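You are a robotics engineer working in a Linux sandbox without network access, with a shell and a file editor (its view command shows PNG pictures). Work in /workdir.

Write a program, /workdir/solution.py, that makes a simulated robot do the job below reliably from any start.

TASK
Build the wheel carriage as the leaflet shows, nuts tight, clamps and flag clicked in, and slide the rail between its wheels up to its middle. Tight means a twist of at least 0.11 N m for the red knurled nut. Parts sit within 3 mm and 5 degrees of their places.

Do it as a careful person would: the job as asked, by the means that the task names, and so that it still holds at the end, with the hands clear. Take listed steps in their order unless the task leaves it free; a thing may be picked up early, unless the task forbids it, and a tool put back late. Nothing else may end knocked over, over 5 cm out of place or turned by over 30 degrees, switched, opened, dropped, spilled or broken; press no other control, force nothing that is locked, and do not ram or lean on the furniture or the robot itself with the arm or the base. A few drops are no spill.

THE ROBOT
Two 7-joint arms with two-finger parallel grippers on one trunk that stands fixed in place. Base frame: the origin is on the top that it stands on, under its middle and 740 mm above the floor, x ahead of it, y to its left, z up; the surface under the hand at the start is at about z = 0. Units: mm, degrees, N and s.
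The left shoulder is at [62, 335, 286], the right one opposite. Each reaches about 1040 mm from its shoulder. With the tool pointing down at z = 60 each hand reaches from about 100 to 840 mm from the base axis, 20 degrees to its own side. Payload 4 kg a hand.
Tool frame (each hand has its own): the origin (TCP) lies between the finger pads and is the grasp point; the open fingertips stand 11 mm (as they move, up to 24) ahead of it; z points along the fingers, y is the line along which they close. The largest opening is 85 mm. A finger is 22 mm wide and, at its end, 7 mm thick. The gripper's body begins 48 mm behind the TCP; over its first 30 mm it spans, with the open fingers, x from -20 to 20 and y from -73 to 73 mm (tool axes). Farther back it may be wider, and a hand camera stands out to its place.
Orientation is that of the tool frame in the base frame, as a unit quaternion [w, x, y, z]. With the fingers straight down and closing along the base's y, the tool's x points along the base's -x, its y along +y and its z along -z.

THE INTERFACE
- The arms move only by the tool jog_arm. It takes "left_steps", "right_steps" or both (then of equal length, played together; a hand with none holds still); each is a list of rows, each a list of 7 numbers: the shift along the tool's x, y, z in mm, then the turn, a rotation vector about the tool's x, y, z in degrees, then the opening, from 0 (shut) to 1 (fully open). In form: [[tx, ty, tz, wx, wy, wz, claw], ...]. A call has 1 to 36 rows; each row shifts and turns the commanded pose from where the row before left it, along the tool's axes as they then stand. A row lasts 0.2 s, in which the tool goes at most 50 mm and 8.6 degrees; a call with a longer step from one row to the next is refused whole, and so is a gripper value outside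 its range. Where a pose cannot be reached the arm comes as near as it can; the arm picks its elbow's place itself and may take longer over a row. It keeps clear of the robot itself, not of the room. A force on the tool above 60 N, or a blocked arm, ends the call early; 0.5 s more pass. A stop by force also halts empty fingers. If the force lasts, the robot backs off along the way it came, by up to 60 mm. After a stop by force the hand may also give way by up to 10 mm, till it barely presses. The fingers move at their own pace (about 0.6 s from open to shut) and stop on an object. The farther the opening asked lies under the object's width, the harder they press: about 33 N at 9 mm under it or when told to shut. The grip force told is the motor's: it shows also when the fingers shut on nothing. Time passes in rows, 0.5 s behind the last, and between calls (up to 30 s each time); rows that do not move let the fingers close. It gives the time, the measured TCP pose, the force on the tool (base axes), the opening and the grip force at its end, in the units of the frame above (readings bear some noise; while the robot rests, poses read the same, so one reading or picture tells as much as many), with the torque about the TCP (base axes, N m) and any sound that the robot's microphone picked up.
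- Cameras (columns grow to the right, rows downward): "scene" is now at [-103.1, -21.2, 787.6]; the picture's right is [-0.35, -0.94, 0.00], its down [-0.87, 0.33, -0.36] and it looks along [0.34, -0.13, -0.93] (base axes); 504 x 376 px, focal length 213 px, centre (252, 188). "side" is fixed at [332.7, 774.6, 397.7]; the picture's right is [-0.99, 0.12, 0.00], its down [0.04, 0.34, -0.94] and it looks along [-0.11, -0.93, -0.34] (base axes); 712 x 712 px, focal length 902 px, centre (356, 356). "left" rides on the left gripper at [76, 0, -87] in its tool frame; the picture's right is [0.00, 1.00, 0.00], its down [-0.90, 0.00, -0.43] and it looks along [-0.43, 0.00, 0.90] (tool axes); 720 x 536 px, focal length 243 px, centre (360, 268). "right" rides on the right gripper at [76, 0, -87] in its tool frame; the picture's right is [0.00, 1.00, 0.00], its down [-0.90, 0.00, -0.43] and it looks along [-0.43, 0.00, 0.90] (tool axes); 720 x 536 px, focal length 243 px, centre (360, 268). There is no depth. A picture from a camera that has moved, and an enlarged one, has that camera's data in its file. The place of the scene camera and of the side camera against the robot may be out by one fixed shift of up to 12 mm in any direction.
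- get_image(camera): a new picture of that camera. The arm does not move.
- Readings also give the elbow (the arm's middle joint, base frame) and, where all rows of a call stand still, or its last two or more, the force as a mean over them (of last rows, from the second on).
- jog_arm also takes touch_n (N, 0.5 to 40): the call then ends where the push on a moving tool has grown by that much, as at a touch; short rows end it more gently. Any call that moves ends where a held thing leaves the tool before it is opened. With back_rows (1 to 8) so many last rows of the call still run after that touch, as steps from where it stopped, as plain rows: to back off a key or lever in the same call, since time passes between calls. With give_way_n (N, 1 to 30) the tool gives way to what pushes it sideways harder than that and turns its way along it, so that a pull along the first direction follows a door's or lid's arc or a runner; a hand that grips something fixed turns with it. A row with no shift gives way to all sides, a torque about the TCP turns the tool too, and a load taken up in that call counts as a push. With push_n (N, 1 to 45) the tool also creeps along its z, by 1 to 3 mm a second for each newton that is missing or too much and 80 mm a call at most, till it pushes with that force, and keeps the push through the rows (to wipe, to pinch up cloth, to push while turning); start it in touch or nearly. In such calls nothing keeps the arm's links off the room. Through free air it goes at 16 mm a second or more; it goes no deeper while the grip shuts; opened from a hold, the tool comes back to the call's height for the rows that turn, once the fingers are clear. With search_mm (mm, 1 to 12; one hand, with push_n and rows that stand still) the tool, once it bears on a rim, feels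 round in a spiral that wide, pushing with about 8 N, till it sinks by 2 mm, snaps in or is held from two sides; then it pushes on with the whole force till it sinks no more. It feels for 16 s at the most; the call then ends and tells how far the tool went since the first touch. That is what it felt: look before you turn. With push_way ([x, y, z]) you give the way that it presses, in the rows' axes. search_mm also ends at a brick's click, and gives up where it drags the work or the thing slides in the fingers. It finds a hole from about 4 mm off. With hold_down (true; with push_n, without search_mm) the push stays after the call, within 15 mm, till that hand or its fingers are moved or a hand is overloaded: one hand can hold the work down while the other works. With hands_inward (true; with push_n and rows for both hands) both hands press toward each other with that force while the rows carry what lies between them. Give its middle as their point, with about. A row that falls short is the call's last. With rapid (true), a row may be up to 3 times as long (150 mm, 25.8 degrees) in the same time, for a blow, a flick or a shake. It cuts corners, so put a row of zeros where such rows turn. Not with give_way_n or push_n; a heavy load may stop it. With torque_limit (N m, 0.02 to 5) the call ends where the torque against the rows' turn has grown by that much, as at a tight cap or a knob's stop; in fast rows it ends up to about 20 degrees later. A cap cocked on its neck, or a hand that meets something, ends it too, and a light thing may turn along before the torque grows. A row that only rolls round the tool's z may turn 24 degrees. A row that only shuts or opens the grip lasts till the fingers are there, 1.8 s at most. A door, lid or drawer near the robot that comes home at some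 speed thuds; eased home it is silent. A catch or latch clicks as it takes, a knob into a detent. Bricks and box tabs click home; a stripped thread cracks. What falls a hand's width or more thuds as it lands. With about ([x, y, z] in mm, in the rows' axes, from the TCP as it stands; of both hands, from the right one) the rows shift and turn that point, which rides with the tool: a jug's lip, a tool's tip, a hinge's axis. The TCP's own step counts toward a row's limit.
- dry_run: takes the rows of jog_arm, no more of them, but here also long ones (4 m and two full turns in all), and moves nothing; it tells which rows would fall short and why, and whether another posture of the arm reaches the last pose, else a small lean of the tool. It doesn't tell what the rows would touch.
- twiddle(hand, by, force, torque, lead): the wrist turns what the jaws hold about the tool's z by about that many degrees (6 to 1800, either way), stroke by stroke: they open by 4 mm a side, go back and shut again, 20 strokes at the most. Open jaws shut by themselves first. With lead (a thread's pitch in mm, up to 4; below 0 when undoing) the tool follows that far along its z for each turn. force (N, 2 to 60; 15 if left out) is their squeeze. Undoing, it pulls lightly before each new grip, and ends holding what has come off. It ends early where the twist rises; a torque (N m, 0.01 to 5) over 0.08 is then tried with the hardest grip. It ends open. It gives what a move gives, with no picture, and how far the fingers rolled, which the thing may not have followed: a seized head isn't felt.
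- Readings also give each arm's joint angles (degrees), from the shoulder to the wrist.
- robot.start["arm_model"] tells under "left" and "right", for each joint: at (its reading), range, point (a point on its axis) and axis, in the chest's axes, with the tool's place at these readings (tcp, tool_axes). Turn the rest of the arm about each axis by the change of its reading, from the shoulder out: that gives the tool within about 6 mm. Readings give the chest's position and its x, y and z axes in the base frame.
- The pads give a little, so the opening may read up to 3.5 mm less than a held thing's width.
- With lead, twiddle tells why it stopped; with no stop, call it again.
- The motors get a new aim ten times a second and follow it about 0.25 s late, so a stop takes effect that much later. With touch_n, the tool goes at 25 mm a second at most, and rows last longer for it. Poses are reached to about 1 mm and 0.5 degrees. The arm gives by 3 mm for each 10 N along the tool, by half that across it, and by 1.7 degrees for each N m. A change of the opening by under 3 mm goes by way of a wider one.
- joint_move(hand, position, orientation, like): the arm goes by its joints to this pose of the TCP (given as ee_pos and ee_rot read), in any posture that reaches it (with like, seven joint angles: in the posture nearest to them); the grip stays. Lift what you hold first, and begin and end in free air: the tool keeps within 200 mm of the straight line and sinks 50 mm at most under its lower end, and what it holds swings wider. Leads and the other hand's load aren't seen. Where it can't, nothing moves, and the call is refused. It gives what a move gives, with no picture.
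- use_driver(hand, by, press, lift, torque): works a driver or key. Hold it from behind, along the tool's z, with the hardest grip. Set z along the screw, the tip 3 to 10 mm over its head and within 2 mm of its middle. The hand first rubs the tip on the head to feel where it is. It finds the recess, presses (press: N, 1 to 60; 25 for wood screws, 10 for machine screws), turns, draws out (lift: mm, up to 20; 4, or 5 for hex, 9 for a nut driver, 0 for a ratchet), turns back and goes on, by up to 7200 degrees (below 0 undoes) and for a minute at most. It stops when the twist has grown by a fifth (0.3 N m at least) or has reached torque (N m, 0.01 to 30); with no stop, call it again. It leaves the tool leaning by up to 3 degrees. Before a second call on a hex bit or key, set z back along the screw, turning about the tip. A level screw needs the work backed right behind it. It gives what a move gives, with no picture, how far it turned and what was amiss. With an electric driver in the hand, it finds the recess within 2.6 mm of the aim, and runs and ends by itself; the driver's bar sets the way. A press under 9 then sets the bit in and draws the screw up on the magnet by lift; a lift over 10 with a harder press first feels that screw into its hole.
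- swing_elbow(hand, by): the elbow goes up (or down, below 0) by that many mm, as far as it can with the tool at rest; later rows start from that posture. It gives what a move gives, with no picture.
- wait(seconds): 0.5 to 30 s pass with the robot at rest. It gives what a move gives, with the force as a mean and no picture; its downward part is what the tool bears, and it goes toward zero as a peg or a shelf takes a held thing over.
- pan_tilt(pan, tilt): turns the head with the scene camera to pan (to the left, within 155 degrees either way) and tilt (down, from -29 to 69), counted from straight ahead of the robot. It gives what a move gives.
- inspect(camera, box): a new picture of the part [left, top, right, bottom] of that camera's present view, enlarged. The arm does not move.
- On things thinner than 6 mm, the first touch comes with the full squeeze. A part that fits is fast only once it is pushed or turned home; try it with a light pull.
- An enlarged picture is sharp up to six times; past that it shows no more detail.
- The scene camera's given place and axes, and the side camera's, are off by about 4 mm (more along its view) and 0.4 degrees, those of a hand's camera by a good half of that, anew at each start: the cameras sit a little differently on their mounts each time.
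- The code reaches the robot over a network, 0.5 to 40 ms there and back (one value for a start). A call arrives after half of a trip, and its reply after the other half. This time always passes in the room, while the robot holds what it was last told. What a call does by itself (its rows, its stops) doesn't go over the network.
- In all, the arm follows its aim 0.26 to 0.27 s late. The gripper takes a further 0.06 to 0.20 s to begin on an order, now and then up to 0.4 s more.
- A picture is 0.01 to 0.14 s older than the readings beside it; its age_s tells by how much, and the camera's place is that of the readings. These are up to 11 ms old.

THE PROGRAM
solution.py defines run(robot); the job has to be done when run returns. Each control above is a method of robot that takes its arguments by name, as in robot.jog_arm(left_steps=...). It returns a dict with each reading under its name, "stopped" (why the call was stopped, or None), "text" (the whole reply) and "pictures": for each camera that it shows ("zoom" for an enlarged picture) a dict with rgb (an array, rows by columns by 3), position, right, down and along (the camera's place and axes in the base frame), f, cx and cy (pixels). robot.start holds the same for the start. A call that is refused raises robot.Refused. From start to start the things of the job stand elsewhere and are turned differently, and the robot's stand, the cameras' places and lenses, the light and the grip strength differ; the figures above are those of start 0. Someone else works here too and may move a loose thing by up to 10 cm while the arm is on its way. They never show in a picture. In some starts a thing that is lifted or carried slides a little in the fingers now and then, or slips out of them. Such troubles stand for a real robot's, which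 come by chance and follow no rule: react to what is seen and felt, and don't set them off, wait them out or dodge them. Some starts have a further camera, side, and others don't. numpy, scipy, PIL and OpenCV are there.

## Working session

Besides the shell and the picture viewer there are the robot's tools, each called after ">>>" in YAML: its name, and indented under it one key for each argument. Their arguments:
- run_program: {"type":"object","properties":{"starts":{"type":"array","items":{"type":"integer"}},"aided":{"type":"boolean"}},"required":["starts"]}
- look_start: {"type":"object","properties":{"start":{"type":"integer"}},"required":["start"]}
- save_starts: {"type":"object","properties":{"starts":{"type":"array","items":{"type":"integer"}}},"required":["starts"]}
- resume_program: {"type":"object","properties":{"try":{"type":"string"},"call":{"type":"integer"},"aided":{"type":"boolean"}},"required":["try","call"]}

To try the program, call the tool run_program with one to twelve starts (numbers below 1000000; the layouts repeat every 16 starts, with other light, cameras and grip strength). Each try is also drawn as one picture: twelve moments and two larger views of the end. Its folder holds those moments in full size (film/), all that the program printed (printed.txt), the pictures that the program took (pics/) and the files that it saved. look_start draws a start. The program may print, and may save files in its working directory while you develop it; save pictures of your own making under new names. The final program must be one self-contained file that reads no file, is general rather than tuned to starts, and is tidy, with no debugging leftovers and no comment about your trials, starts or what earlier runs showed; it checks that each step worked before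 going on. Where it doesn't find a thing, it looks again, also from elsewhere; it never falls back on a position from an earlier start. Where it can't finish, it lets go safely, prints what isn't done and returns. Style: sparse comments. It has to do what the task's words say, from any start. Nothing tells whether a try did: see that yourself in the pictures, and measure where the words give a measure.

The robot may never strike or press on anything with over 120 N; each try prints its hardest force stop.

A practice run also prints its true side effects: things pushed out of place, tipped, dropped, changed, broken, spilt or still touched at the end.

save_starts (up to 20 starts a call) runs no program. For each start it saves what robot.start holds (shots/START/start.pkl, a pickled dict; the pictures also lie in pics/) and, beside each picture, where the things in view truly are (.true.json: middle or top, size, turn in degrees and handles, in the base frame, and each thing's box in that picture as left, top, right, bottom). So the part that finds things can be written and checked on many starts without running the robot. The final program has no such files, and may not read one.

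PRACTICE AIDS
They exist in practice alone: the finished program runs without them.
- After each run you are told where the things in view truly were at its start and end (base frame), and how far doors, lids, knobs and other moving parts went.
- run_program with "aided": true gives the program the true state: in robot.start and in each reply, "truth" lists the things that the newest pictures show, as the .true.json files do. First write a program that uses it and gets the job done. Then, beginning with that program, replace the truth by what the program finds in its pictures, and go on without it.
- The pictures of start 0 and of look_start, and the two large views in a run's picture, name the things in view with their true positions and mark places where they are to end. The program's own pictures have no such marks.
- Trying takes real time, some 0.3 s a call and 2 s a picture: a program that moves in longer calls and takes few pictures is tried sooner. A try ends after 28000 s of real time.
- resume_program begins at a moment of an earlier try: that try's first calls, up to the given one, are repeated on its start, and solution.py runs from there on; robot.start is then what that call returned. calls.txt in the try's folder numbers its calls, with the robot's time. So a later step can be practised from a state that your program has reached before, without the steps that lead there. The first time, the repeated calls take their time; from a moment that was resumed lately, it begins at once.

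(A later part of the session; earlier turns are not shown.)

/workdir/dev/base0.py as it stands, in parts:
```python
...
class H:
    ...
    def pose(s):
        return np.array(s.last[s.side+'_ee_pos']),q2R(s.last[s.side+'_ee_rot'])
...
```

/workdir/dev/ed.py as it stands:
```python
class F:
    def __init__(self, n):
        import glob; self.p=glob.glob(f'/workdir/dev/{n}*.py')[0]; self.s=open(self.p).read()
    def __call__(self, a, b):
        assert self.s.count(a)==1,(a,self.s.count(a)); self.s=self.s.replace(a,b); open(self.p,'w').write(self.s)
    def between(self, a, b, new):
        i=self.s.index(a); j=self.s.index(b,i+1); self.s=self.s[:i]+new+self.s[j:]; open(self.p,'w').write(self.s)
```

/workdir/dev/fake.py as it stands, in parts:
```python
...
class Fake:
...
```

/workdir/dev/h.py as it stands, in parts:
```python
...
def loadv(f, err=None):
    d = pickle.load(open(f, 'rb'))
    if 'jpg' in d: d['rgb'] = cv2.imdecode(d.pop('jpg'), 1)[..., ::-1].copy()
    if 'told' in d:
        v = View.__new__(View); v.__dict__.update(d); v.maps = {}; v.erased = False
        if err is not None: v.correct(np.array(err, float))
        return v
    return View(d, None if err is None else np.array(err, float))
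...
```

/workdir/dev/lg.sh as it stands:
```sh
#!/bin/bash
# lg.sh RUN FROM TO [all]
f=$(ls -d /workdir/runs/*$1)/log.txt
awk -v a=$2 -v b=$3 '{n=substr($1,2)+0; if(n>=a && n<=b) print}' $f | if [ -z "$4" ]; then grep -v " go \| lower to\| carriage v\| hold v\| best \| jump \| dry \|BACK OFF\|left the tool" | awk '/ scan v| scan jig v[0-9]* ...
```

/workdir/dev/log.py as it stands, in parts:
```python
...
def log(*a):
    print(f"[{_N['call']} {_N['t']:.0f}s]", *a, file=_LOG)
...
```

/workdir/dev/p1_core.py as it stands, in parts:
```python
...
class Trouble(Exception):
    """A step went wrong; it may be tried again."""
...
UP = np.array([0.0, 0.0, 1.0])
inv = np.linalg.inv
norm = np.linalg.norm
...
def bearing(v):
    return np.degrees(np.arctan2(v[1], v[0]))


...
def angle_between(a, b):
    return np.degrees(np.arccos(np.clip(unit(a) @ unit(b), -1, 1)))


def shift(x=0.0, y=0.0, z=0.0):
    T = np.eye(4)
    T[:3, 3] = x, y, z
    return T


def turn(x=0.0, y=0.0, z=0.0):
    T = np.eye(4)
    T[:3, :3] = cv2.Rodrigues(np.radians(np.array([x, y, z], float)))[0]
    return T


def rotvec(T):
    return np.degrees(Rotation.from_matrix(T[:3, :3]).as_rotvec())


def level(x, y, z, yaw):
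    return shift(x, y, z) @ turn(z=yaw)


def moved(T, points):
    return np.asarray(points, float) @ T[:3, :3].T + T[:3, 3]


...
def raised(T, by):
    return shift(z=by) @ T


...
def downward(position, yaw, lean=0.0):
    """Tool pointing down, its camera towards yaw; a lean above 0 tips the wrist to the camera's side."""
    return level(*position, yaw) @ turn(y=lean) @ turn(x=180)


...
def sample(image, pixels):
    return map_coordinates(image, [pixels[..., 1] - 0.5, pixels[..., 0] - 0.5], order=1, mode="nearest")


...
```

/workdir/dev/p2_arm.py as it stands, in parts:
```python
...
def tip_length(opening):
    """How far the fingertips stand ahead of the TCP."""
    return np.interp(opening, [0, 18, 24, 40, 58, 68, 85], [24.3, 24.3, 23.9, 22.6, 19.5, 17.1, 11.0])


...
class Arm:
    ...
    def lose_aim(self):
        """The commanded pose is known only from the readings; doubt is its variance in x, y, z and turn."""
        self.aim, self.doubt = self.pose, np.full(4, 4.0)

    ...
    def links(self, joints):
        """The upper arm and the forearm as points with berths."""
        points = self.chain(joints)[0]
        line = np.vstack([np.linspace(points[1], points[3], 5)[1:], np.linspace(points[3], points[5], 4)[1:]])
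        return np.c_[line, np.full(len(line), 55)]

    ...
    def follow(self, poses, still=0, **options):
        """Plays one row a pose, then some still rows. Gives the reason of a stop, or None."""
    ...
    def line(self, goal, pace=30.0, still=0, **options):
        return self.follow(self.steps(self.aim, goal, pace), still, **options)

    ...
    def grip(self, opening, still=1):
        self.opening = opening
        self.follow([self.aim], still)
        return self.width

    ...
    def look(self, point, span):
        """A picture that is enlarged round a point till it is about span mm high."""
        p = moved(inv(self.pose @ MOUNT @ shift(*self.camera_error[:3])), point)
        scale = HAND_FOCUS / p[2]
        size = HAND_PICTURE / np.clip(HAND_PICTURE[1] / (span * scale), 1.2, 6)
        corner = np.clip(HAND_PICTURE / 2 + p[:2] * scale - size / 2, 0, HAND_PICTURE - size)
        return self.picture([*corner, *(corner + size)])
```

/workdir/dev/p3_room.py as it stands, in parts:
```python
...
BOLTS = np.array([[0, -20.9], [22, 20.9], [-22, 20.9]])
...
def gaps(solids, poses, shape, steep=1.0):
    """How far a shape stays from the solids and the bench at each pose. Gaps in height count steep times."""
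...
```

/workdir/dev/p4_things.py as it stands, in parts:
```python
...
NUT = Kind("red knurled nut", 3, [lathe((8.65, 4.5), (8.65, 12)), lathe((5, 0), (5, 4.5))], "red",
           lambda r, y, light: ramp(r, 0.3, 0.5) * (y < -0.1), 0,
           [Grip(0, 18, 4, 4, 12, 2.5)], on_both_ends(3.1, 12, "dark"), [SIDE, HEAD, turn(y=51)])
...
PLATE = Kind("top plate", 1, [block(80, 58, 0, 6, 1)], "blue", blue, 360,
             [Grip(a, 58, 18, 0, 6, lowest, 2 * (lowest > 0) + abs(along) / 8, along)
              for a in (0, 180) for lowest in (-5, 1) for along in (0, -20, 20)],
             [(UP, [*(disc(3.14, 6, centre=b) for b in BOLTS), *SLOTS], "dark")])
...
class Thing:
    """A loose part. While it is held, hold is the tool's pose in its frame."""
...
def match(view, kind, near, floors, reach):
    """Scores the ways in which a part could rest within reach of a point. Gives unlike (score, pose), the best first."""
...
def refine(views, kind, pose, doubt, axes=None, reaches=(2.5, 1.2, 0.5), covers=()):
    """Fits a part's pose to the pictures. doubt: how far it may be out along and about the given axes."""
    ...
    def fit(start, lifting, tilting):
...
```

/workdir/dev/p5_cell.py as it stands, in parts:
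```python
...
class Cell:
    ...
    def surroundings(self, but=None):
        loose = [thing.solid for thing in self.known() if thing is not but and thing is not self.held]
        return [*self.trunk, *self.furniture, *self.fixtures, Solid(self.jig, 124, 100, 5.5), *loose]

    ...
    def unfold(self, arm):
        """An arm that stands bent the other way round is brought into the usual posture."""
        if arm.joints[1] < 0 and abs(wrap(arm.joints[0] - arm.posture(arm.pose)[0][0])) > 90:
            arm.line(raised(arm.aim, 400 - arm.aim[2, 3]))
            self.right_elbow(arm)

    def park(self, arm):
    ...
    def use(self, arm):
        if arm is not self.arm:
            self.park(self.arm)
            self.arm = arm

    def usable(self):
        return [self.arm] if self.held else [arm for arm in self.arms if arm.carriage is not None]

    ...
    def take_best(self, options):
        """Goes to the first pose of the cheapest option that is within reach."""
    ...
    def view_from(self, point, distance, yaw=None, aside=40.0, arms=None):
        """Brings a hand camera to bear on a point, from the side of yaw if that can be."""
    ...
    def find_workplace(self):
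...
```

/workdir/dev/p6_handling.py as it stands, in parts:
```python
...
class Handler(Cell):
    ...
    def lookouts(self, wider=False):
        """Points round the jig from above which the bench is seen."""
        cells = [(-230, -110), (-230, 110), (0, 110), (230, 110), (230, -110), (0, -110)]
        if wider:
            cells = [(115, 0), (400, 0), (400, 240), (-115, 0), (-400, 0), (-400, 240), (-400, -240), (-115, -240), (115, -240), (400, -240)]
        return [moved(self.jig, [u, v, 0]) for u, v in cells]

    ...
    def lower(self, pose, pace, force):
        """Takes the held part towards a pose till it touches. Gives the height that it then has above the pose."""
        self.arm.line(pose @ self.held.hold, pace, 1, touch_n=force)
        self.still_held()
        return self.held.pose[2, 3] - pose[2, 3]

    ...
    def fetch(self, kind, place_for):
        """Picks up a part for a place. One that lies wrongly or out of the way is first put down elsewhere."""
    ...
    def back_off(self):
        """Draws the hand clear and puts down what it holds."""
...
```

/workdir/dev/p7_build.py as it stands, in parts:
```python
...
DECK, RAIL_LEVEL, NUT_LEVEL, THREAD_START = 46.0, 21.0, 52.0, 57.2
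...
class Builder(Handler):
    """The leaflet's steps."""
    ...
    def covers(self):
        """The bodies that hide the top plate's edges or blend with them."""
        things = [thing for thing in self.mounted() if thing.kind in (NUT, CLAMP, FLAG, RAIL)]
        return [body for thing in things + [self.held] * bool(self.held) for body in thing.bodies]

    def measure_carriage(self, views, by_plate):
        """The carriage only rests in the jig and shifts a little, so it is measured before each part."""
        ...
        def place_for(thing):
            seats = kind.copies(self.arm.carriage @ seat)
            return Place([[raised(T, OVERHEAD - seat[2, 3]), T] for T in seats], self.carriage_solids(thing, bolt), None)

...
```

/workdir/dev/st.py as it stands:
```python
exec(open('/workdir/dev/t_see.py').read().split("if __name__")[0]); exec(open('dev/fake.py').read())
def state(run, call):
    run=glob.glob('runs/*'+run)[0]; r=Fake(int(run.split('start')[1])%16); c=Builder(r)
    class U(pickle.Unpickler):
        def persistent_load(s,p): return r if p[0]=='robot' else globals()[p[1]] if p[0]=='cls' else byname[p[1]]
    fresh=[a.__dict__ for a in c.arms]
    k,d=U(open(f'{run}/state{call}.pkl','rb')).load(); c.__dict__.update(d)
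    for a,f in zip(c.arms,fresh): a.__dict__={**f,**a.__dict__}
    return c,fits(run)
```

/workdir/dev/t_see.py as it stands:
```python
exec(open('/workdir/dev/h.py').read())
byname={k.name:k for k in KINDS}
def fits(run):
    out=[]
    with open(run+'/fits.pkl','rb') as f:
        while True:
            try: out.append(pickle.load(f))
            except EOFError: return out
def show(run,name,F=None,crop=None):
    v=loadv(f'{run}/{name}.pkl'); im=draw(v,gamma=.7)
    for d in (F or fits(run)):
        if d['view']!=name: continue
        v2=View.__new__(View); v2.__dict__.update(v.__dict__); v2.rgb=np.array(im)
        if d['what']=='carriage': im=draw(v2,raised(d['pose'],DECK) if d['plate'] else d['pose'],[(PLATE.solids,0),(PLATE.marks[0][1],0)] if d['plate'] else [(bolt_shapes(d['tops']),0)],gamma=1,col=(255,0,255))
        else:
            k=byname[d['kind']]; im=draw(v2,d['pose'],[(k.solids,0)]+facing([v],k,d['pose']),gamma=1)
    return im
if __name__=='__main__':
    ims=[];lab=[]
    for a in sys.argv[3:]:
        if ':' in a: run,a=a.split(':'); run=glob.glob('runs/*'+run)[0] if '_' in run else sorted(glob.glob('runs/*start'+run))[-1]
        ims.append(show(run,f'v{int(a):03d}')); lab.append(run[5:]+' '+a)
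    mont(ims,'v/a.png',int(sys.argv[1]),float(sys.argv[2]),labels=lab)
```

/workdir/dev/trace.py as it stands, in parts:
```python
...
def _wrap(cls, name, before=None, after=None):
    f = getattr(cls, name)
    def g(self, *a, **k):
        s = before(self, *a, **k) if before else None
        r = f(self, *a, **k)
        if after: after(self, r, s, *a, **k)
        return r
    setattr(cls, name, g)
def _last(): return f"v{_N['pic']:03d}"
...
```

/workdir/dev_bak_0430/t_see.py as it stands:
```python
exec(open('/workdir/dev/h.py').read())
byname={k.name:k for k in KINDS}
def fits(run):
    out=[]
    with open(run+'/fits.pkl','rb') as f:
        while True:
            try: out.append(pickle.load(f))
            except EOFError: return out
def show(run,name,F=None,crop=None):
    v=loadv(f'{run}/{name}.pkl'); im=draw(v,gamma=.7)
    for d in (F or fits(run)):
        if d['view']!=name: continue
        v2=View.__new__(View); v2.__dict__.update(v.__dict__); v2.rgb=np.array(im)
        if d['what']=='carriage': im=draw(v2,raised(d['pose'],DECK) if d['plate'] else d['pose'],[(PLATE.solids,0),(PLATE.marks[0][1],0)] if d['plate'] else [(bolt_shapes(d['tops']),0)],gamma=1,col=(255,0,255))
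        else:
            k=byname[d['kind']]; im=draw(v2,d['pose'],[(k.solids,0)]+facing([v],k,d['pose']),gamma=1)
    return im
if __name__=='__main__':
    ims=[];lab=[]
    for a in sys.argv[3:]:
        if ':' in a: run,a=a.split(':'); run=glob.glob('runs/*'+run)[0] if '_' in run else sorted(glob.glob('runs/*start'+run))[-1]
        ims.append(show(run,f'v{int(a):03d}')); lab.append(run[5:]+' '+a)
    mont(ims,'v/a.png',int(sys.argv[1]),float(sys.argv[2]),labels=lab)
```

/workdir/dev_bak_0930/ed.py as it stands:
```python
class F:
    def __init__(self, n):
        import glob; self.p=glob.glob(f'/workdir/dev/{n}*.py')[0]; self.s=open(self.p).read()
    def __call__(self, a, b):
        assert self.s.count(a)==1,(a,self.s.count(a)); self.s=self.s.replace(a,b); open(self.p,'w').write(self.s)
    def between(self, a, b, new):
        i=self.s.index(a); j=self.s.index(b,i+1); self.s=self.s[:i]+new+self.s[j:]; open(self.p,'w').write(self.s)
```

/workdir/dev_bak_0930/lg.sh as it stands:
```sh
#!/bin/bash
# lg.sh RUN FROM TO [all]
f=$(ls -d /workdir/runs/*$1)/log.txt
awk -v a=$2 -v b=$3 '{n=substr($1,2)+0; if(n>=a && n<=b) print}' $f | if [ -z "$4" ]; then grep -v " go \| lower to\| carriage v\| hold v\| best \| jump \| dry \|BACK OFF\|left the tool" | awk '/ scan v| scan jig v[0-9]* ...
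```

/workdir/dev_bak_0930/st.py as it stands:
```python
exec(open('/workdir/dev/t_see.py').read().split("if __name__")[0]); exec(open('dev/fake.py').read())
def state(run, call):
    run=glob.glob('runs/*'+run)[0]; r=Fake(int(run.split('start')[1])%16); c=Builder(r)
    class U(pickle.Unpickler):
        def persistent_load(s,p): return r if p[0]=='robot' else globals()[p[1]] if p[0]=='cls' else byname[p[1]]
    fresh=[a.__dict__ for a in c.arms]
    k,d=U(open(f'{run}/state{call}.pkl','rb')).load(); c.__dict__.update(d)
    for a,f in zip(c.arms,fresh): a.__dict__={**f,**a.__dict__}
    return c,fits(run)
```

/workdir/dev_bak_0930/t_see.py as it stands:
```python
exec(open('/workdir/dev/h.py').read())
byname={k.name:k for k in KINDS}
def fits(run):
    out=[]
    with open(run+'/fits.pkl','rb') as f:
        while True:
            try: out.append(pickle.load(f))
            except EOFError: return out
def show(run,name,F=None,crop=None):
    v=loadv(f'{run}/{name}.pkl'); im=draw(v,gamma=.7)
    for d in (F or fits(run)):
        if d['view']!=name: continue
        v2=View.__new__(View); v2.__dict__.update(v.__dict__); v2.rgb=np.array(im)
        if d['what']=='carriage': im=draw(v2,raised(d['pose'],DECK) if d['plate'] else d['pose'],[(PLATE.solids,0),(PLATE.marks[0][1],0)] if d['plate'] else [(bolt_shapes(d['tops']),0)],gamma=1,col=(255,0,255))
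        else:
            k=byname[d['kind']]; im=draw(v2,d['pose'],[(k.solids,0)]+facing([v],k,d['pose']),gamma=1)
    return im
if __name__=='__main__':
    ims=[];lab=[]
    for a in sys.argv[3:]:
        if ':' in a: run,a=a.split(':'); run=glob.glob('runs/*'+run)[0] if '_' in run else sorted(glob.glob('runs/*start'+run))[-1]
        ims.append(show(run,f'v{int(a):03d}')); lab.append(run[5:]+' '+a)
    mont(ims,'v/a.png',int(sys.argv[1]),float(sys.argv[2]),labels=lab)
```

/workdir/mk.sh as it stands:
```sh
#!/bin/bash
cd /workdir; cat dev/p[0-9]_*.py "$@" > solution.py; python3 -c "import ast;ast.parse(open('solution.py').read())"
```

```bash
cd /workdir && cat > /tmp/e5.py <<'EOF'
exec(open('/workdir/dev/ed.py').read())
f=F('p7')
f('''self.lower(raised(mouth, -6), 1.5, 6) < 4.2:''','''self.lower(raised(mouth, -6), 1.5, 6) < 2.5:''')
f('''        if caught:
            *aside''','''        if caught:
            self.jolted = True
            *aside''')
f('''    def bring(self, kind, seat, bolt=None):
''','''    def look_across(self):
        """Pictures of the carriage from both its sides."""
        arm, views = self.arm, []
        middle = moved(arm.carriage, [0, 0, 40])
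        for side in (90, -90):
            if self.view_from(middle, 150, bearing(arm.carriage[:2, 0]) + side, 0, [arm]):
                views.append(arm.look(middle, 210))
        if len(views) < 2:
            raise Trouble("the carriage cannot be looked at")
        return views

    def see_deck(self, views):
        """The top plate's pose, however the carriage stands."""
        deck = raised(self.arm.carriage, DECK)
        starts = [T for view in views for _, T in match(view, PLATE, moved(deck, PLATE.middle), [DECK + 2], 35)]
        starts = [deck] + [T if T[:3, 0] @ deck[:3, 0] > 0 else T @ turn(z=180) for T in starts]
        fits = [refine(views, PLATE, T, [6, 6, 4, 5, 5, 10], T, (6, 4, 2, 1, 0.5), [moved(T @ inv(deck), body) for body in self.covers()])
                for T in starts]
        return max(fits, key=lambda fit: fit[0])[1]

    def reseat(self):
        """After a jolt, looks whether the carriage still sits between the jig's guides. If not, sets it back by its top plate."""
        if not self.jolted or self.wanted[NUT] == NUT.count:
            return
        self.back_off()
        for arm in self.usable():
            arm.carriage = arm.home
        arm, hold = self.arm, downward([0, 0, tip_length(58) - 4], 0)
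        for _ in range(4):
            views = self.look_across()
            seen, home = self.see_deck(views), raised(arm.home, DECK)
            off = inv(home) @ seen
            if off[2, 3] < 1.2 and angle_between(off[:3, 2], UP) < 1.8 and norm(rotvec(off)) < 4:
                break
            lift = 5 if norm(off[:2, 3]) < 6 and norm(rotvec(off)) < 10 else 16
            path = [raised(seen, 45), seen, raised(seen, lift - 2), raised(home, lift), raised(home, -3)]
            ways = self.ways([path, [T @ turn(z=180) for T in path]], hold, 76, self.surroundings(), 0)
            best = self.take_best([way._replace(opening=76) for way in ways if way.arm is arm])
            if best is None or arm.line(best.poses[1], 5, 2, touch_n=5):
                raise Trouble("the carriage has left its place and cannot be reached")
            arm.grip(0)
            for T in best.poses[2:]:
                arm.follow(arm.steps(arm.aim, T, 1.5, 2), 1, touch_n=6 if T is best.poses[-1] else 15)
            arm.grip(76)
            self.back_off()
        self.measure_carriage(views, True)
        self.jolted = False

    def bring(self, kind, seat, bolt=None):
''')
f('''        def place_for(thing):
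            seats = kind.copies''','''        def place_for(thing):
            seats = kind.copies''')
f('''        self.fetch(kind, place_for)
''','''        self.reseat()
        self.fetch(kind, place_for)
''')
f('''        nut = self.built[-1]
        self.straddle''','''        nut = self.built[-1]
        self.reseat()
        self.straddle''')
f.between('''        arm, views = self.arm, []
        middle = moved(arm.carriage, [0, 0, 40])
        for side in (90, -90):
            if self.view_from(middle, 150, bearing(arm.carriage[:2, 0]) + side, 0, [arm]):
                views.append(arm.look(middle, 210))
        if len(views) < 2:
            raise Trouble("the rail cannot''','''        self.measure_carriage(views, True)
        u =''','''        arm, views = self.arm, self.look_across()
''')
f('''        """Slides the rail in, anew if need be, till it lies level with its middle between the wheels."""
''','''        """Slides the rail in, anew if need be, till it lies level with its middle between the wheels."""
        self.reseat()
''')
f('''                patience -= 1 if isinstance(trouble, Slipped) else 3
''','''                patience -= 1 if isinstance(trouble, Slipped) else 3
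                self.jolted |= self.wanted[NUT] < NUT.count and not isinstance(trouble, Slipped)
''')
f('''    """The leaflet's steps."""

''','''    """The leaflet's steps."""

    def __init__(self, robot):
        super().__init__(robot)
        self.jolted = False

''')
f=F('p5')
f('''        arm.carriage = level(x[0], x[1], 0, x[2])
''','''        arm.carriage = arm.home = level(x[0], x[1], 0, x[2])
''')
f=F('p2')
f('''        self.bench = self.carriage = None
''','''        self.bench = self.carriage = self.home = None
''')
EOF
python3 /tmp/e5.py; cat > dev/t_deck.py <<'EOF'
import sys,re,time; args=sys.argv[1:]; sys.argv=sys.argv[:1]
exec(open('/workdir/dev/st.py').read())
for name in args:
    run=glob.glob('runs/*'+name)[0]; L=open(run+'/log.txt').read()
    steps=[(int(m[1]),m[2]) for m in re.finditer(r'\[(\d+) \d+s\] ===== (\w+)',L)]
    c0,_=state(name,steps[1][0]); c,_=state(name,steps[-2][0])
    for m in re.finditer(r'see rail v(\d+)',L):
        n=int(m[1]); views=[loadv(f'{run}/v{k:03d}.pkl') for k in (n-1,n)]
        c.arm=[a for a in c.arms if a.side==views[0].side][0]; home=[a for a in c0.arms if a.side==views[0].side][0].carriage; c.arm.carriage=home
        t=time.time(); off=inv(raised(home,DECK))@c.see_deck(views)
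        print(name,n,off[:3,3],rotvec(off),round(time.time()-t,1),flush=True)
EOF
(timeout 560 python3 dev/t_deck.py $(ls -d runs/033_* | sed 's/runs.//') > /tmp/a1.txt 2>&1 &) ; timeout 560 python3 dev/t_deck.py $(ls -d runs/035_* | sed 's/runs.//') > /tmp/a2.txt 2>&1; sleep 5; cat /tmp/a1.txt /tmp/a2.txt | cut -c1-200; cat dev/mkres.py
```

```text
033_start80 87 [-1.05 -0.17 -0.38] [ 1.28 -0.06  0.12] 0.9
033_start80 90 [ 0.9  -0.19 -0.68] [ 0.74 -0.01 -0.13] 0.8
033_start81 85 [ 0.43 -0.08 -0.1 ] [ 0.5  -0.05 -0.03] 0.9
033_start82 108 [-0.47  0.97  0.75] [-0.73  0.23  0.21] 0.9
033_start85 89 [-0.07 -0.03  0.09] [ 2.1  -1.27  0.78] 0.9
033_start86 89 [-0.75  0.04 -0.79] [0.52 0.25 0.  ] 0.9
033_start86 92 [-0.83 -0.2  -0.46] [ 4.22 -0.35 -0.21] 0.9
033_start89 91 [-0.89  0.64 -0.59] [ 0.57 -0.06  0.03] 0.8
033_start90 89 [-0.42  1.34  0.73] [-0.95 -0.89  0.55] 0.8
033_start91 87 [0.48 0.63 0.03] [1.89 0.63 0.38] 0.8
033_start92 93 [ 0.93  0.02 -0.02] [ 4.9  -0.02 -0.26] 0.8
033_start93 85 [ 0.71 -0.54 -0.44] [ 0.7 -0.3 -0.6] 0.8
033_start94 84 [ 0.87  1.02 -0.64] [0.63 0.15 0.02] 0.8
033_start95 92 [-0.37 -0.04 -0.61] [ 4.27 -0.63  0.09] 0.8
033_start95 95 [-0.39  0.11 -0.51] [1.16 0.78 0.27] 0.8
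035_start100 84 [-0.06  0.96 -0.28] [ 0.32 -0.07 -0.04] 0.9
035_start103 84 [-0.08 -0.19 -0.64] [ 0.1  -0.11 -0.35] 0.8
035_start104 88 [ 0.7   0.44 -0.71] [ 1.28  0.17 -0.2 ] 0.8
035_start109 86 [ 0.77 -0.41 -0.47] [0.93 0.01 0.01] 0.9
035_start11 88 [-0.68 -0.25 -0.36] [0.63 0.14 0.02] 0.9
035_start111 82 [-1.18  0.51 -0.65] [ 0.34 -0.11  0.05] 0.9
035_start111 85 [-0.34  0.54 -0.26] [ 2.11 -0.75  0.02] 0.9
035_start2 88 [-0.49 -0.15 -0.56] [ 1.04 -0.08  0.51] 0.9
035_start2 91 [-0.98 -0.1  -0.82] [1.39 0.   0.08] 0.8
035_start54 86 [ 0.33  0.75 -0.42] [ 0.82 -0.09 -0.14] 0.8
035_start54 89 [-1.    0.22 -0.14] [ 2.12 -0.16 -0.  ] 0.8
035_start54 92 [-0.35  0.63 -0.68] [ 0.9   0.25 -0.21] 0.8
035_start65 116 [-0.91  0.06 -0.49] [0.28 0.08 0.01] 0.8
035_start79 88 [-0.4   0.21 -1.23] [ 0.3   0.47 -0.79] 0.8
035_start79 91 [ 0.46  0.73 -0.74] [ 0.93  0.14 -0.06] 0.8
035_start97 86 [-0.85  0.68 -0.14] [ 1.    0.04 -0.06] 0.8
035_start99 92 [ 0.34  0.96 -0.31] [ 1.35 -0.73 -0.17] 0.8
035_start99 95 [-0.81  0.5   1.03] [ 0.09 -0.12  0.18] 0.8
035_start99 98 [-0.4   0.26 -0.75] [ 1.64 -0.27 -0.69] 0.8
"""mkres.py RUN CALL [laststep]: writes dev/resume.py, which restores the builder's state at that call."""
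import sys, base64, zlib, glob
run=glob.glob('/workdir/runs/*'+sys.argv[1])[0]
b=base64.b64encode(zlib.compress(open(f'{run}/state{sys.argv[2]}.pkl','rb').read())).decode()
last=sys.argv[3] if len(sys.argv)>3 else 'None'
open('/workdir/dev/resume.py','w').write(f'''
import base64 as _b64, zlib as _zl, io as _io
_binit, _bsteps = Builder.__init__, Builder.steps
def _restore(self, robot):
    _binit(self, robot)
    class U(_pk.Unpickler):
        def persistent_load(self, p):
            return robot if p[0] == 'robot' else globals()[p[1]] if p[0] == 'cls' else next(k for k in KINDS if k.name == p[1])
    fresh = [a.__dict__ for a in self.arms]
    _N['step'], d = U(_io.BytesIO(_zl.decompress(_b64.b64decode("{b}")))).load()
    _N['call'] = {sys.argv[2]}
    self.__dict__.update(d)
    for a, f in zip(self.arms, fresh):
        a.__dict__ = {{**f, **a.__dict__}}; a.note(robot.start)
Builder.__init__ = _restore
Builder.steps = lambda self: _bsteps(self)[_N['step']:{last}]
''')
```

```bash
cd /workdir && cat > /tmp/e6.py <<'EOF'
exec(open('/workdir/dev/ed.py').read())
f=F('p7')
f('''            if off[2, 3] < 1.2 and angle_between(off[:3, 2], UP) < 1.8 and norm(rotvec(off)) < 4:
                break
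            lift = 5 if norm(off[:2, 3]) < 6 and norm(rotvec(off)) < 10 else 16
''','''            aside, turned = norm(off[:2, 3]), abs(bearing(off[:2, 0]))
            if off[2, 3] < 1.3 and aside < 2.5 and turned < 3:
                break
            lift = 5 if aside < 6 and turned < 10 else 16
''')
EOF
python3 /tmp/e6.py
cat >> dev/trace.py <<'EOF'
_wrap(Builder, 'see_deck', after=lambda c, r, s, v: log('see deck', _last(), (inv(raised(c.arm.home, DECK)) @ r)[:3, 3], rotvec(inv(c.arm.home) @ r)))
EOF
cat > dev/x11.py <<'EOF'

# dev: state of 036_start124 after the first nut was put on
_r2 = Builder.__init__
def _more(self, robot):
    _r2(self, robot)
    for a in self.arms: a.home = a.carriage
    self.built.append(Thing(NUT, shift(*BOLTS[0], 57.2))); self.wanted[NUT] -= 1; self.tops[0] += 12
    self.things = [t for t in self.things if not (t.kind is NUT and norm(t.middle[:2] - [333, -291]) < 15)]
    self.jolted = True
    self.arm = min(self.arms, key=lambda a: a.pose[2, 3])
    for a in self.arms: a.lose_aim(); a.parked = a is not self.arm; a.opening = a.width
Builder.__init__ = _more
EOF
python3 dev/mkres.py 036_start124 349 12; ./mk.sh dev/log.py dev/trace.py dev/resume.py dev/x11.py
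```

```text
(no output)
```

>>> resume_program:
  try: "036_start124"
  call: 407

```text
start 124: the program ran to its end; ended at 1003 s after 172 calls; force stops 0; side effects: none; picture: runs/037_start124/film.png
truly, at the start (base frame, mm): round spacer middle [444.0, -392.0, 5.0], turned 106.0 degrees; guide wheel middle [162.0, -175.0, 5.0], turned -6.0 degrees; round spacer middle [321.0, -147.0, 5.0], turned 161.0 degrees; round spacer middle [357.0, -167.0, 5.0], turned -99.0 degrees; guide wheel middle [129.0, -68.0, 5.0], turned -138.0 degrees; round spacer middle [336.0, -14.0, 5.0], turned -169.0 degrees; guide wheel middle [208.0, -87.0, 5.0], turned -71.0 degrees; round spacer middle [165.0, -104.0, 5.0], turned 23.0 degrees; hex spacer middle [90.0, -1.0, 5.0], turned -150.0 degrees; top plate middle [472.0, -252.0, 18.0], turned -36.0 degrees; slotted rail middle [284.0, -40.0, 10.0], turned -39.0 degrees; red knurled nut middle [256.0, -380.0, 6.0], turned -43.0 degrees; red knurled nut middle [333.0, -291.0, 6.0], turned -51.0 degrees; red knurled nut middle [285.0, -361.0, 6.0], turned -45.0 degrees; belt clamp middle [515.0, -303.0, 16.0], turned -36.0 degrees; belt clamp middle [581.0, -345.0, 10.0], turned 37.0 degrees
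truly, at the end (base frame, mm): round spacer middle [308.0, -190.0, 41.0], turned 61.0 degrees; guide wheel middle [265.0, -209.0, 31.0], turned -53.0 degrees; round spacer middle [306.0, -233.0, 21.0], turned 70.0 degrees; round spacer middle [308.0, -190.0, 21.0], turned 141.0 degrees; guide wheel middle [306.0, -234.0, 31.0], turned -168.0 degrees; round spacer middle [306.0, -234.0, 41.0], turned 147.0 degrees; guide wheel middle [308.0, -190.0, 31.0], turned -111.0 degrees; round spacer middle [265.0, -209.0, 41.0], turned -21.0 degrees; hex spacer middle [265.0, -209.0, 21.0], turned 148.0 degrees; top plate middle [286.0, -210.0, 49.0], turned -92.0 degrees; slotted rail middle [284.0, -40.0, 10.0], turned -39.0 degrees; red knurled nut middle [256.0, -380.0, 6.0], turned -43.0 degrees; red knurled nut middle [265.0, -209.0, 59.0], turned -93.0 degrees; red knurled nut middle [285.0, -361.0, 6.0], turned -45.0 degrees; belt clamp middle [515.0, -303.0, 16.0], turned -36.0 degrees; belt clamp middle [581.0, -345.0, 10.0], turned 37.0 degrees
521 calls 1004 s; real 2158 ['the nut is not tight on the plate']
```

```bash
cd /workdir; W=200 dev/lg.sh 037_start124 0 600 all | grep -v "jump\|BACK" | head -90
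```

```text
[349 0s] ===== screw_on 0 real 1216
[353 648s] go left [ 272.3 -209.4  190. ] yaw 45 swing 0 True off [-0.3 -1.2 -0. ] J [  78   42   19   67  -14   72 -105]
[356 654s] go left [ 272.3 -209.4  190. ] yaw -135 swing 0 True off [-0.9 -1.  -0.8] J [ 58  44 -23  66  17  73  55]
[357 654s] see deck v002 [16.4 -4.7  0.4] [  0.3  -8.7 -54.5]
[360 657s] go left [ 279.9 -222.1  106.7] yaw -99 swing 8 True off [-0.3 -0.4 -0.2] J [ 60  45 -14  80  12  48  22]
[360 657s] best left price 0.1 [ 272.3 -209.4   58.5] yaw -45 swing 0 open 76 of 2
[370 684s] go left [ 272.3 -209.4  190. ] yaw 45 swing 0 True off [ 0.6 -1.  -0.5] J [  79   43   22   67  -16   73 -103]
[373 690s] go left [ 272.3 -209.4  190. ] yaw -135 swing 0 True off [ 0.8 -0.7 -1.1] J [ 58  44 -21  66  15  72  57]
[374 690s] see deck v004 [ 1.7 -0.2  3.1] [-2.3  2.7  0.6]
[377 694s] go left [ 274.3 -210.8  109.6] yaw -44 swing 4 True off [ 0.3  0.1 -1.1] J [ 67  48   1  70  -4  63 -20]
[377 694s] best left price 0.2 [ 272.3 -209.4   58.5] yaw -45 swing 0 open 76 of 2
[387 712s] go left [ 272.3 -209.4  190. ] yaw 45 swing 0 True off [ 0.9 -0.1  0. ] J [  80   43   24   67  -17   73 -102]
[390 718s] go left [ 272.3 -209.4  190. ] yaw -135 swing 0 True off [ 0.2  0.3 -0.3] J [ 60  43 -18  66  13  72  58]
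[391 718s] see deck v006 [ 0.8 -0.3  3. ] [-1.9  2.7  0.6]
[394 723s] go left [ 273.6 -210.4  109.5] yaw -44 swing 3 True off [ 0.2 -0.3 -0.2] J [ 68  48   2  70  -5  63 -20]
[394 723s] best left price 0.2 [ 272.3 -209.4   58.5] yaw -45 swing 0 open 76 of 2
[404 741s] go left [ 272.3 -209.4  190. ] yaw 45 swing 0 True off [-0.2  1.5 -0.8] J [  81   43   25   68  -17   72 -102]
[407 746s] go left [ 272.3 -209.4  190. ] yaw -135 swing 0 True off [0.2 0.6 0.1] J [ 60  43 -17  66  12  72  58]
[408 746s] see deck v008 [-0.3  0.3  3.1] [-2.2  2.6 -0.2]
[411 751s] go left [ 273.2 -209.1  109.6] yaw -45 swing 3 True off [ 0.2  0.  -0.7] J [ 68  48   3  71  -6  63 -18]
[411 751s] best left price 0.2 [ 272.3 -209.4   58.5] yaw -45 swing 0 open 76 of 2
[419 764s] carriage v008 [-0.  0.] 0.0deg [0.25]
[424 768s] go left [ 257.6 -224.3  125. ] yaw -45 swing 0 True off [-0.5  0.5  0.4] J [ 72  47   4  70  -4  64 -23]
[424 768s] best left price 0.3 [ 257.6 -224.3   85. ] yaw -45 swing 0 open 27 of 44
[426 769s] carriage v009 [-0.7  1.5] -0.1deg [0.43]
[429 808s] twiddle fingers rolled: 390.0 | strokes: 3 | stopped: the grip shut on nothing
[432 810s] TROUBLE the nut is not tight on the plate
[438 819s] go left [ 272.3 -209.4  190. ] yaw 45 swing 0 True off [-0.9  0.3 -1.6] J [  79   42   21   68  -15   72 -104]
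[441 825s] go left [ 272.3 -209.4  190. ] yaw -135 swing 0 True off [-1.4  0.5 -1.3] J [ 58  44 -22  66  16  73  56]
[442 825s] see deck v013 [15.7 -8.2  0.2] [ -0.9  -8.5 -50.2]
[445 828s] go left [ 277.1 -224.1  106.6] yaw -95 swing 8 True off [-0.2 -0.4 -0.3] J [ 61  44 -12  80  10  48  20]
[445 828s] best left price 0.1 [ 272.3 -209.4   58.5] yaw -45 swing 0 open 76 of 2
[455 854s] go left [ 272.3 -209.4  190. ] yaw 45 swing 0 True off [-0.7  1.5 -0.3] J [  80   43   24   68  -17   73 -101]
[458 860s] go left [ 272.3 -209.4  190. ] yaw -135 swing 0 True off [ 0.5  1.2 -0.4] J [ 60  43 -17  66  12  72  59]
[459 860s] see deck v015 [0.5 1.2 3.3] [-2.2  2.6 -0.7]
[462 864s] go left [ 274.4 -209.   109.8] yaw -45 swing 3 True off [-0.2  0.3 -0.1] J [ 68  48   2  71  -6  63 -18]
[462 864s] best left price 0.2 [ 272.3 -209.4   58.5] yaw -45 swing 0 open 76 of 2
[472 883s] go left [ 272.3 -209.4  190. ] yaw 45 swing 0 True off [ 0.2  0.6 -0.8] J [  81   43   26   68  -18   73 -101]
[475 889s] go left [ 272.3 -209.4  190. ] yaw -135 swing 0 True off [ 0.6  0.  -0.8] J [ 60  43 -16  66  11  72  59]
[476 889s] see deck v017 [1.5 0.8 3.5] [-2.9  2.6  0.1]
[479 893s] go left [ 275.  -209.9  110. ] yaw -45 swing 4 True off [ 0.7  0.1 -0.1] J [ 68  48   3  71  -7  63 -18]
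[479 893s] best left price 0.2 [ 272.3 -209.4   58.5] yaw -45 swing 0 open 76 of 2
[489 911s] go left [ 272.3 -209.4  190. ] yaw 45 swing 0 True off [-0.5  0.3 -0.5] J [  82   43   27   68  -19   74 -100]
[492 917s] go left [ 272.3 -209.4  190. ] yaw -135 swing 0 True off [ 0.3  0.3 -0.3] J [ 61  43 -15  66  11  72  60]
[493 917s] see deck v019 [1.4 0.1 3. ] [-1.7  2.6 -0.2]
[496 921s] go left [ 274.2 -210.5  109.4] yaw -45 swing 3 True off [-0.8  1.1 -0.5] J [ 70  48   6  71  -8  64 -17]
[496 921s] best left price 0.2 [ 272.3 -209.4   58.5] yaw -45 swing 0 open 76 of 2
[504 935s] carriage v019 [-0.  0.] 0.0deg [0.3]
[509 939s] go left [ 257.6 -224.3  121. ] yaw -45 swing 0 True off [-1.   0.7  0. ] J [ 74  47   7  70  -6  63 -21]
[509 939s] best left price 0.3 [ 257.6 -224.3   81. ] yaw -45 swing 0 open 27 of 44
[511 940s] carriage v020 [-0.7  0.6] -0.8deg [0.53]
[514 994s] twiddle fingers rolled: 506.0 | strokes: 6 | stopped: the twist at the wrist rose to the torque asked for
[517 996s] ===== g real 2151
[519 999s] ===== park real 2153
[521 1004s] go left [268.6 232.9 400. ] yaw -25 swing 0 True off [-0.8  0.5 -0.8] J [ 24 -12   0 100   0  92   1]
```

```bash
cd /workdir && python3 dev/t_see.py 2 1.0 037_start124:5 6 7 8
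```

```text
(no output)
```

View /workdir/v/a.png

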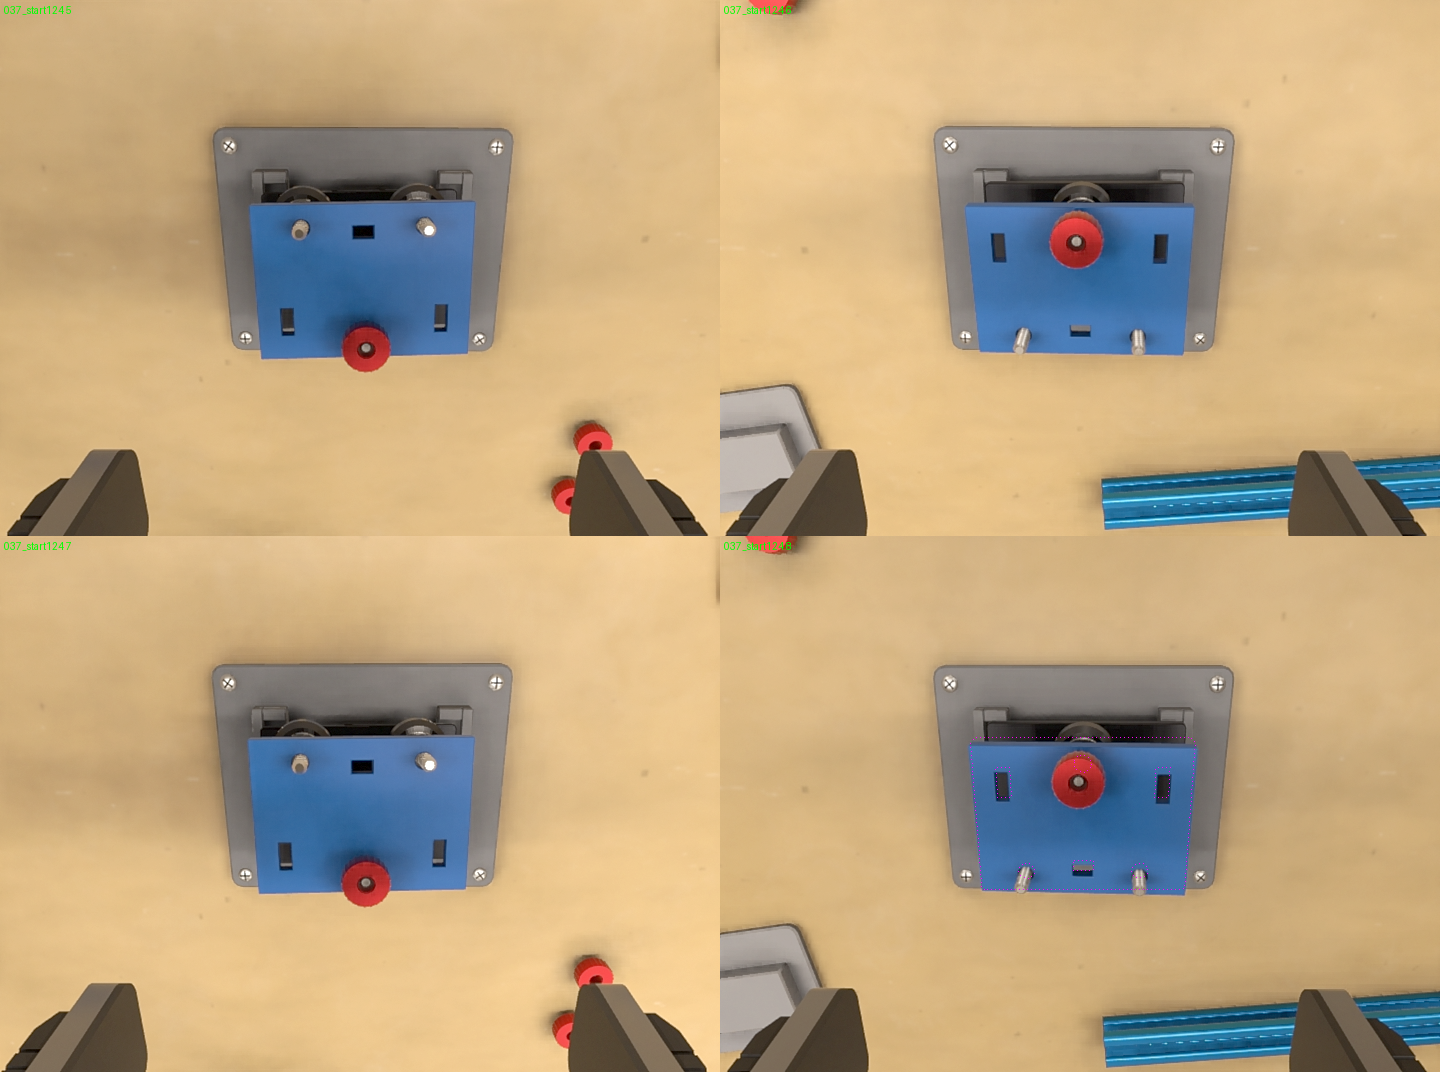

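```bash
cd /workdir && cat > /tmp/e7.py <<'EOF'
exec(open('/workdir/dev/ed.py').read())
f=F('p7')
f('''            arm.grip(76)
            self.back_off()
''','''            arm.follow([arm.aim] * 3, push_n=8, search_mm=4)
            arm.grip(76)
            self.back_off()
''')
EOF
python3 /tmp/e7.py; cat > dev/x12.py <<'EOF'

Builder.steps = lambda self: [('reseat', self.reseat)]
EOF
./mk.sh dev/log.py dev/trace.py dev/resume.py dev/x11.py dev/x12.py
```

```text
(no output)
```

>>> resume_program:
  try: "036_start124"
  call: 407

```text
start 124: the program ran to its end; ended at 715 s after 30 calls; force stops 0; side effects: none; picture: runs/038_start124/film.png
truly, at the start (base frame, mm): round spacer middle [444.0, -392.0, 5.0], turned 106.0 degrees; guide wheel middle [162.0, -175.0, 5.0], turned -6.0 degrees; round spacer middle [321.0, -147.0, 5.0], turned 161.0 degrees; round spacer middle [357.0, -167.0, 5.0], turned -99.0 degrees; guide wheel middle [129.0, -68.0, 5.0], turned -138.0 degrees; round spacer middle [336.0, -14.0, 5.0], turned -169.0 degrees; guide wheel middle [208.0, -87.0, 5.0], turned -71.0 degrees; round spacer middle [165.0, -104.0, 5.0], turned 23.0 degrees; hex spacer middle [90.0, -1.0, 5.0], turned -150.0 degrees; top plate middle [472.0, -252.0, 18.0], turned -36.0 degrees; slotted rail middle [284.0, -40.0, 10.0], turned -39.0 degrees; red knurled nut middle [256.0, -380.0, 6.0], turned -43.0 degrees; red knurled nut middle [333.0, -291.0, 6.0], turned -51.0 degrees; red knurled nut middle [285.0, -361.0, 6.0], turned -45.0 degrees; belt clamp middle [515.0, -303.0, 16.0], turned -36.0 degrees; belt clamp middle [581.0, -345.0, 10.0], turned 37.0 degrees
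truly, at the end (base frame, mm): round spacer middle [272.0, -178.0, 41.0], turned 111.0 degrees; guide wheel middle [258.0, -223.0, 31.0], turned -4.0 degrees; round spacer middle [303.0, -209.0, 21.0], turned 117.0 degrees; round spacer middle [272.0, -178.0, 21.0], turned -169.0 degrees; guide wheel middle [303.0, -209.0, 31.0], turned -122.0 degrees; round spacer middle [303.0, -209.0, 41.0], turned -167.0 degrees; guide wheel middle [272.0, -178.0, 31.0], turned -60.0 degrees; hex spacer middle [258.0, -223.0, 21.0], turned -164.0 degrees; top plate middle [273.0, -209.0, 49.0], turned -45.0 degrees; slotted rail middle [284.0, -40.0, 10.0], turned -39.0 degrees; red knurled nut middle [256.0, -380.0, 6.0], turned -43.0 degrees; red knurled nut middle [258.0, -223.0, 60.0], turned 14.0 degrees; red knurled nut middle [285.0, -361.0, 6.0], turned -45.0 degrees; belt clamp middle [515.0, -303.0, 16.0], turned -36.0 degrees; belt clamp middle [581.0, -345.0, 10.0], turned 37.0 degrees; sensor flag middle [550.0, -284.0, 21.0], turned -36.0 degrees
379 calls 715 s; real 211 []
```

```bash
cd /workdir; W=200 dev/lg.sh 038_start124 0 600 all | grep -v "jump\|BACK\| go \| best " | head -40
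```

```text
[349 0s] ===== reseat real 1
[357 654s] see deck v002 [16.5 -4.6  0.2] [ -0.6  -9.2 -54.7]
[366 692s] jog_arm the left tool went since the first touch: [0.5, -0.1, -2.1]
[375 708s] see deck v004 [ 0.7  0.  -0.9] [ 0.1 -0.1 -0.4]
[375 708s] carriage v004 [-0.  0.] 0.0deg [0.34]
[375 708s] ===== g real 204
[377 711s] ===== park real 207
```

```bash
cd /workdir && cat > dev/t_tour.py <<'EOF'
import sys,time,random; args=sys.argv[1:]
exec(open('/workdir/dev/h.py').read()); exec(open('dev/fake.py').read())
if args[0]=='old':
    exec(open('dev_bak_0930/p2_arm.py').read())
for s in map(int,args[1:]):
  for first in (0,1):
    r=Fake(s); c=Builder(r); c.find_workplace(); out=[]; t0=time.time(); n=0; tot=0
    try:
        for a in c.arms: a.carriage=c.jig; c.unfold(a); c.park(a)
        mark=len(r.trail); c.use(c.arms[first])
        rng=random.Random(s+first); wide=c.lookouts(True); shuffled=rng.sample(wide+c.lookouts(),16)
        for p,y in [*((p,None) for p in c.lookouts()+wide+shuffled),*((p,bearing(p)+90) for p in c.lookouts())]:
            n+=c.view_from(p,230,y); tot+=1
        c.park(c.arm)
    except Trouble as e: out.append(str(e))
    q=np.array([q for x,q in r.trail[mark:]])
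    print(s,first,f'{n}/{tot}',out,'J1',abs(q[:,0]).max().round(),'J2',q[:,1].min().round(),'J3',abs(q[:,2]).max().round(),'swings',r.lifts,'room',round(min(gaps(c.furniture,[shift()],r.k[x].links(q))[0] for x,q in r.trail[mark::2])),round(time.time()-t0),flush=True)
EOF
(timeout 570 python3 dev/t_tour.py old 2 0 5 13 9 6 > /tmp/a1.txt 2>&1 &) ; timeout 570 python3 dev/t_tour.py new 2 0 5 13 9 6 1 3 4 7 8 10 11 12 14 15 > /tmp/a2.txt 2>&1; cat /tmp/a1.txt; echo; cat /tmp/a2.txt
```

```text
2 0 13/13 ['the left arm finds no way to its rest'] J1 120.0 J2 -38.0 J3 47.0 swings 0 room 40 5
2 1 13/13 ['the left arm finds no way to its rest'] J1 130.0 J2 -33.0 J3 46.0 swings 0 room 40 4
0 0 18/19 ['the left arm finds no way to its rest'] J1 153.0 J2 -55.0 J3 45.0 swings 0 room 40 8
0 1 38/38 [] J1 169.0 J2 -47.0 J3 46.0 swings 0 room 40 5
5 0 13/13 ['the left arm finds no way to its rest'] J1 119.0 J2 -40.0 J3 47.0 swings 0 room 40 4
5 1 13/13 ['the left arm finds no way to its rest'] J1 129.0 J2 -32.0 J3 47.0 swings 0 room 40 4
13 0 14/17 ['the right arm finds no way to its rest'] J1 100.0 J2 -41.0 J3 48.0 swings 0 room 40 13
13 1 14/16 ['the right arm finds no way to its rest'] J1 100.0 J2 -42.0 J3 48.0 swings 0 room 40 11
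9 0 38/38 [] J1 135.0 J2 -54.0 J3 48.0 swings 1 room 40 7
9 1 38/38 [] J1 128.0 J2 -55.0 J3 48.0 swings 0 room 40 7
6 0 38/38 [] J1 129.0 J2 -49.0 J3 49.0 swings 0 room 40 5
6 1 13/13 ['the right arm finds no way to its rest'] J1 111.0 J2 -62.0 J3 49.0 swings 84 room 40 15

2 0 38/38 [] J1 119.0 J2 -40.0 J3 47.0 swings 2 room 40 7
2 1 38/38 [] J1 128.0 J2 -40.0 J3 50.0 swings 2 room 40 6
0 0 38/38 [] J1 109.0 J2 -34.0 J3 49.0 swings 0 room 40 5
0 1 38/38 [] J1 109.0 J2 -41.0 J3 46.0 swings 0 room 40 5
5 0 38/38 [] J1 118.0 J2 -37.0 J3 47.0 swings 0 room 40 6
5 1 38/38 [] J1 127.0 J2 -41.0 J3 48.0 swings 1 room 40 6
13 0 38/38 [] J1 123.0 J2 -42.0 J3 48.0 swings 0 room 40 7
13 1 38/38 [] J1 123.0 J2 -42.0 J3 48.0 swings 0 room 40 6
9 0 38/38 [] J1 135.0 J2 -36.0 J3 48.0 swings 1 room 40 7
9 1 38/38 [] J1 130.0 J2 -42.0 J3 46.0 swings 0 room 40 7
6 0 38/38 [] J1 129.0 J2 -34.0 J3 45.0 swings 0 room 40 5
6 1 38/38 [] J1 129.0 J2 -39.0 J3 45.0 swings 0 room 40 5
1 0 38/38 [] J1 82.0 J2 -41.0 J3 46.0 swings 0 room 40 4
1 1 38/38 [] J1 111.0 J2 -51.0 J3 47.0 swings 0 room 40 5
3 0 38/38 [] J1 129.0 J2 -46.0 J3 49.0 swings 0 room 40 5
3 1 38/38 [] J1 122.0 J2 -41.0 J3 48.0 swings 0 room 40 5
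4 0 38/38 [] J1 80.0 J2 -44.0 J3 45.0 swings 0 room 40 4
4 1 38/38 [] J1 109.0 J2 -48.0 J3 48.0 swings 0 room 40 4
7 0 38/38 [] J1 85.0 J2 -42.0 J3 50.0 swings 0 room 40 5
7 1 38/38 [] J1 117.0 J2 -37.0 J3 45.0 swings 0 room 40 5
8 0 38/38 [] J1 105.0 J2 -40.0 J3 48.0 swings 0 room 40 5
8 1 38/38 [] J1 104.0 J2 -33.0 J3 49.0 swings 0 room 40 5
10 0 38/38 [] J1 134.0 J2 -37.0 J3 47.0 swings 3 room 40 5
10 1 38/38 [] J1 133.0 J2 -51.0 J3 46.0 swings 1 room 40 5
11 0 38/38 [] J1 106.0 J2 -39.0 J3 49.0 swings 0 room 40 5
11 1 38/38 [] J1 104.0 J2 -39.0 J3 46.0 swings 0 room 40 5
12 0 38/38 [] J1 125.0 J2 -27.0 J3 49.0 swings 0 room 40 6
12 1 38/38 [] J1 132.0 J2 -36.0 J3 51.0 swings 0 room 40 6
14 0 38/38 [] J1 118.0 J2 -45.0 J3 49.0 swings 1 room 40 7
14 1 38/38 [] J1 122.0 J2 -41.0 J3 49.0 swings 1 room 40 7
15 0 38/38 [] J1 100.0 J2 -30.0 J3 48.0 swings 1 room 40 7
15 1 38/38 [] J1 115.0 J2 -41.0 J3 50.0 swings 0 room 40 9
```

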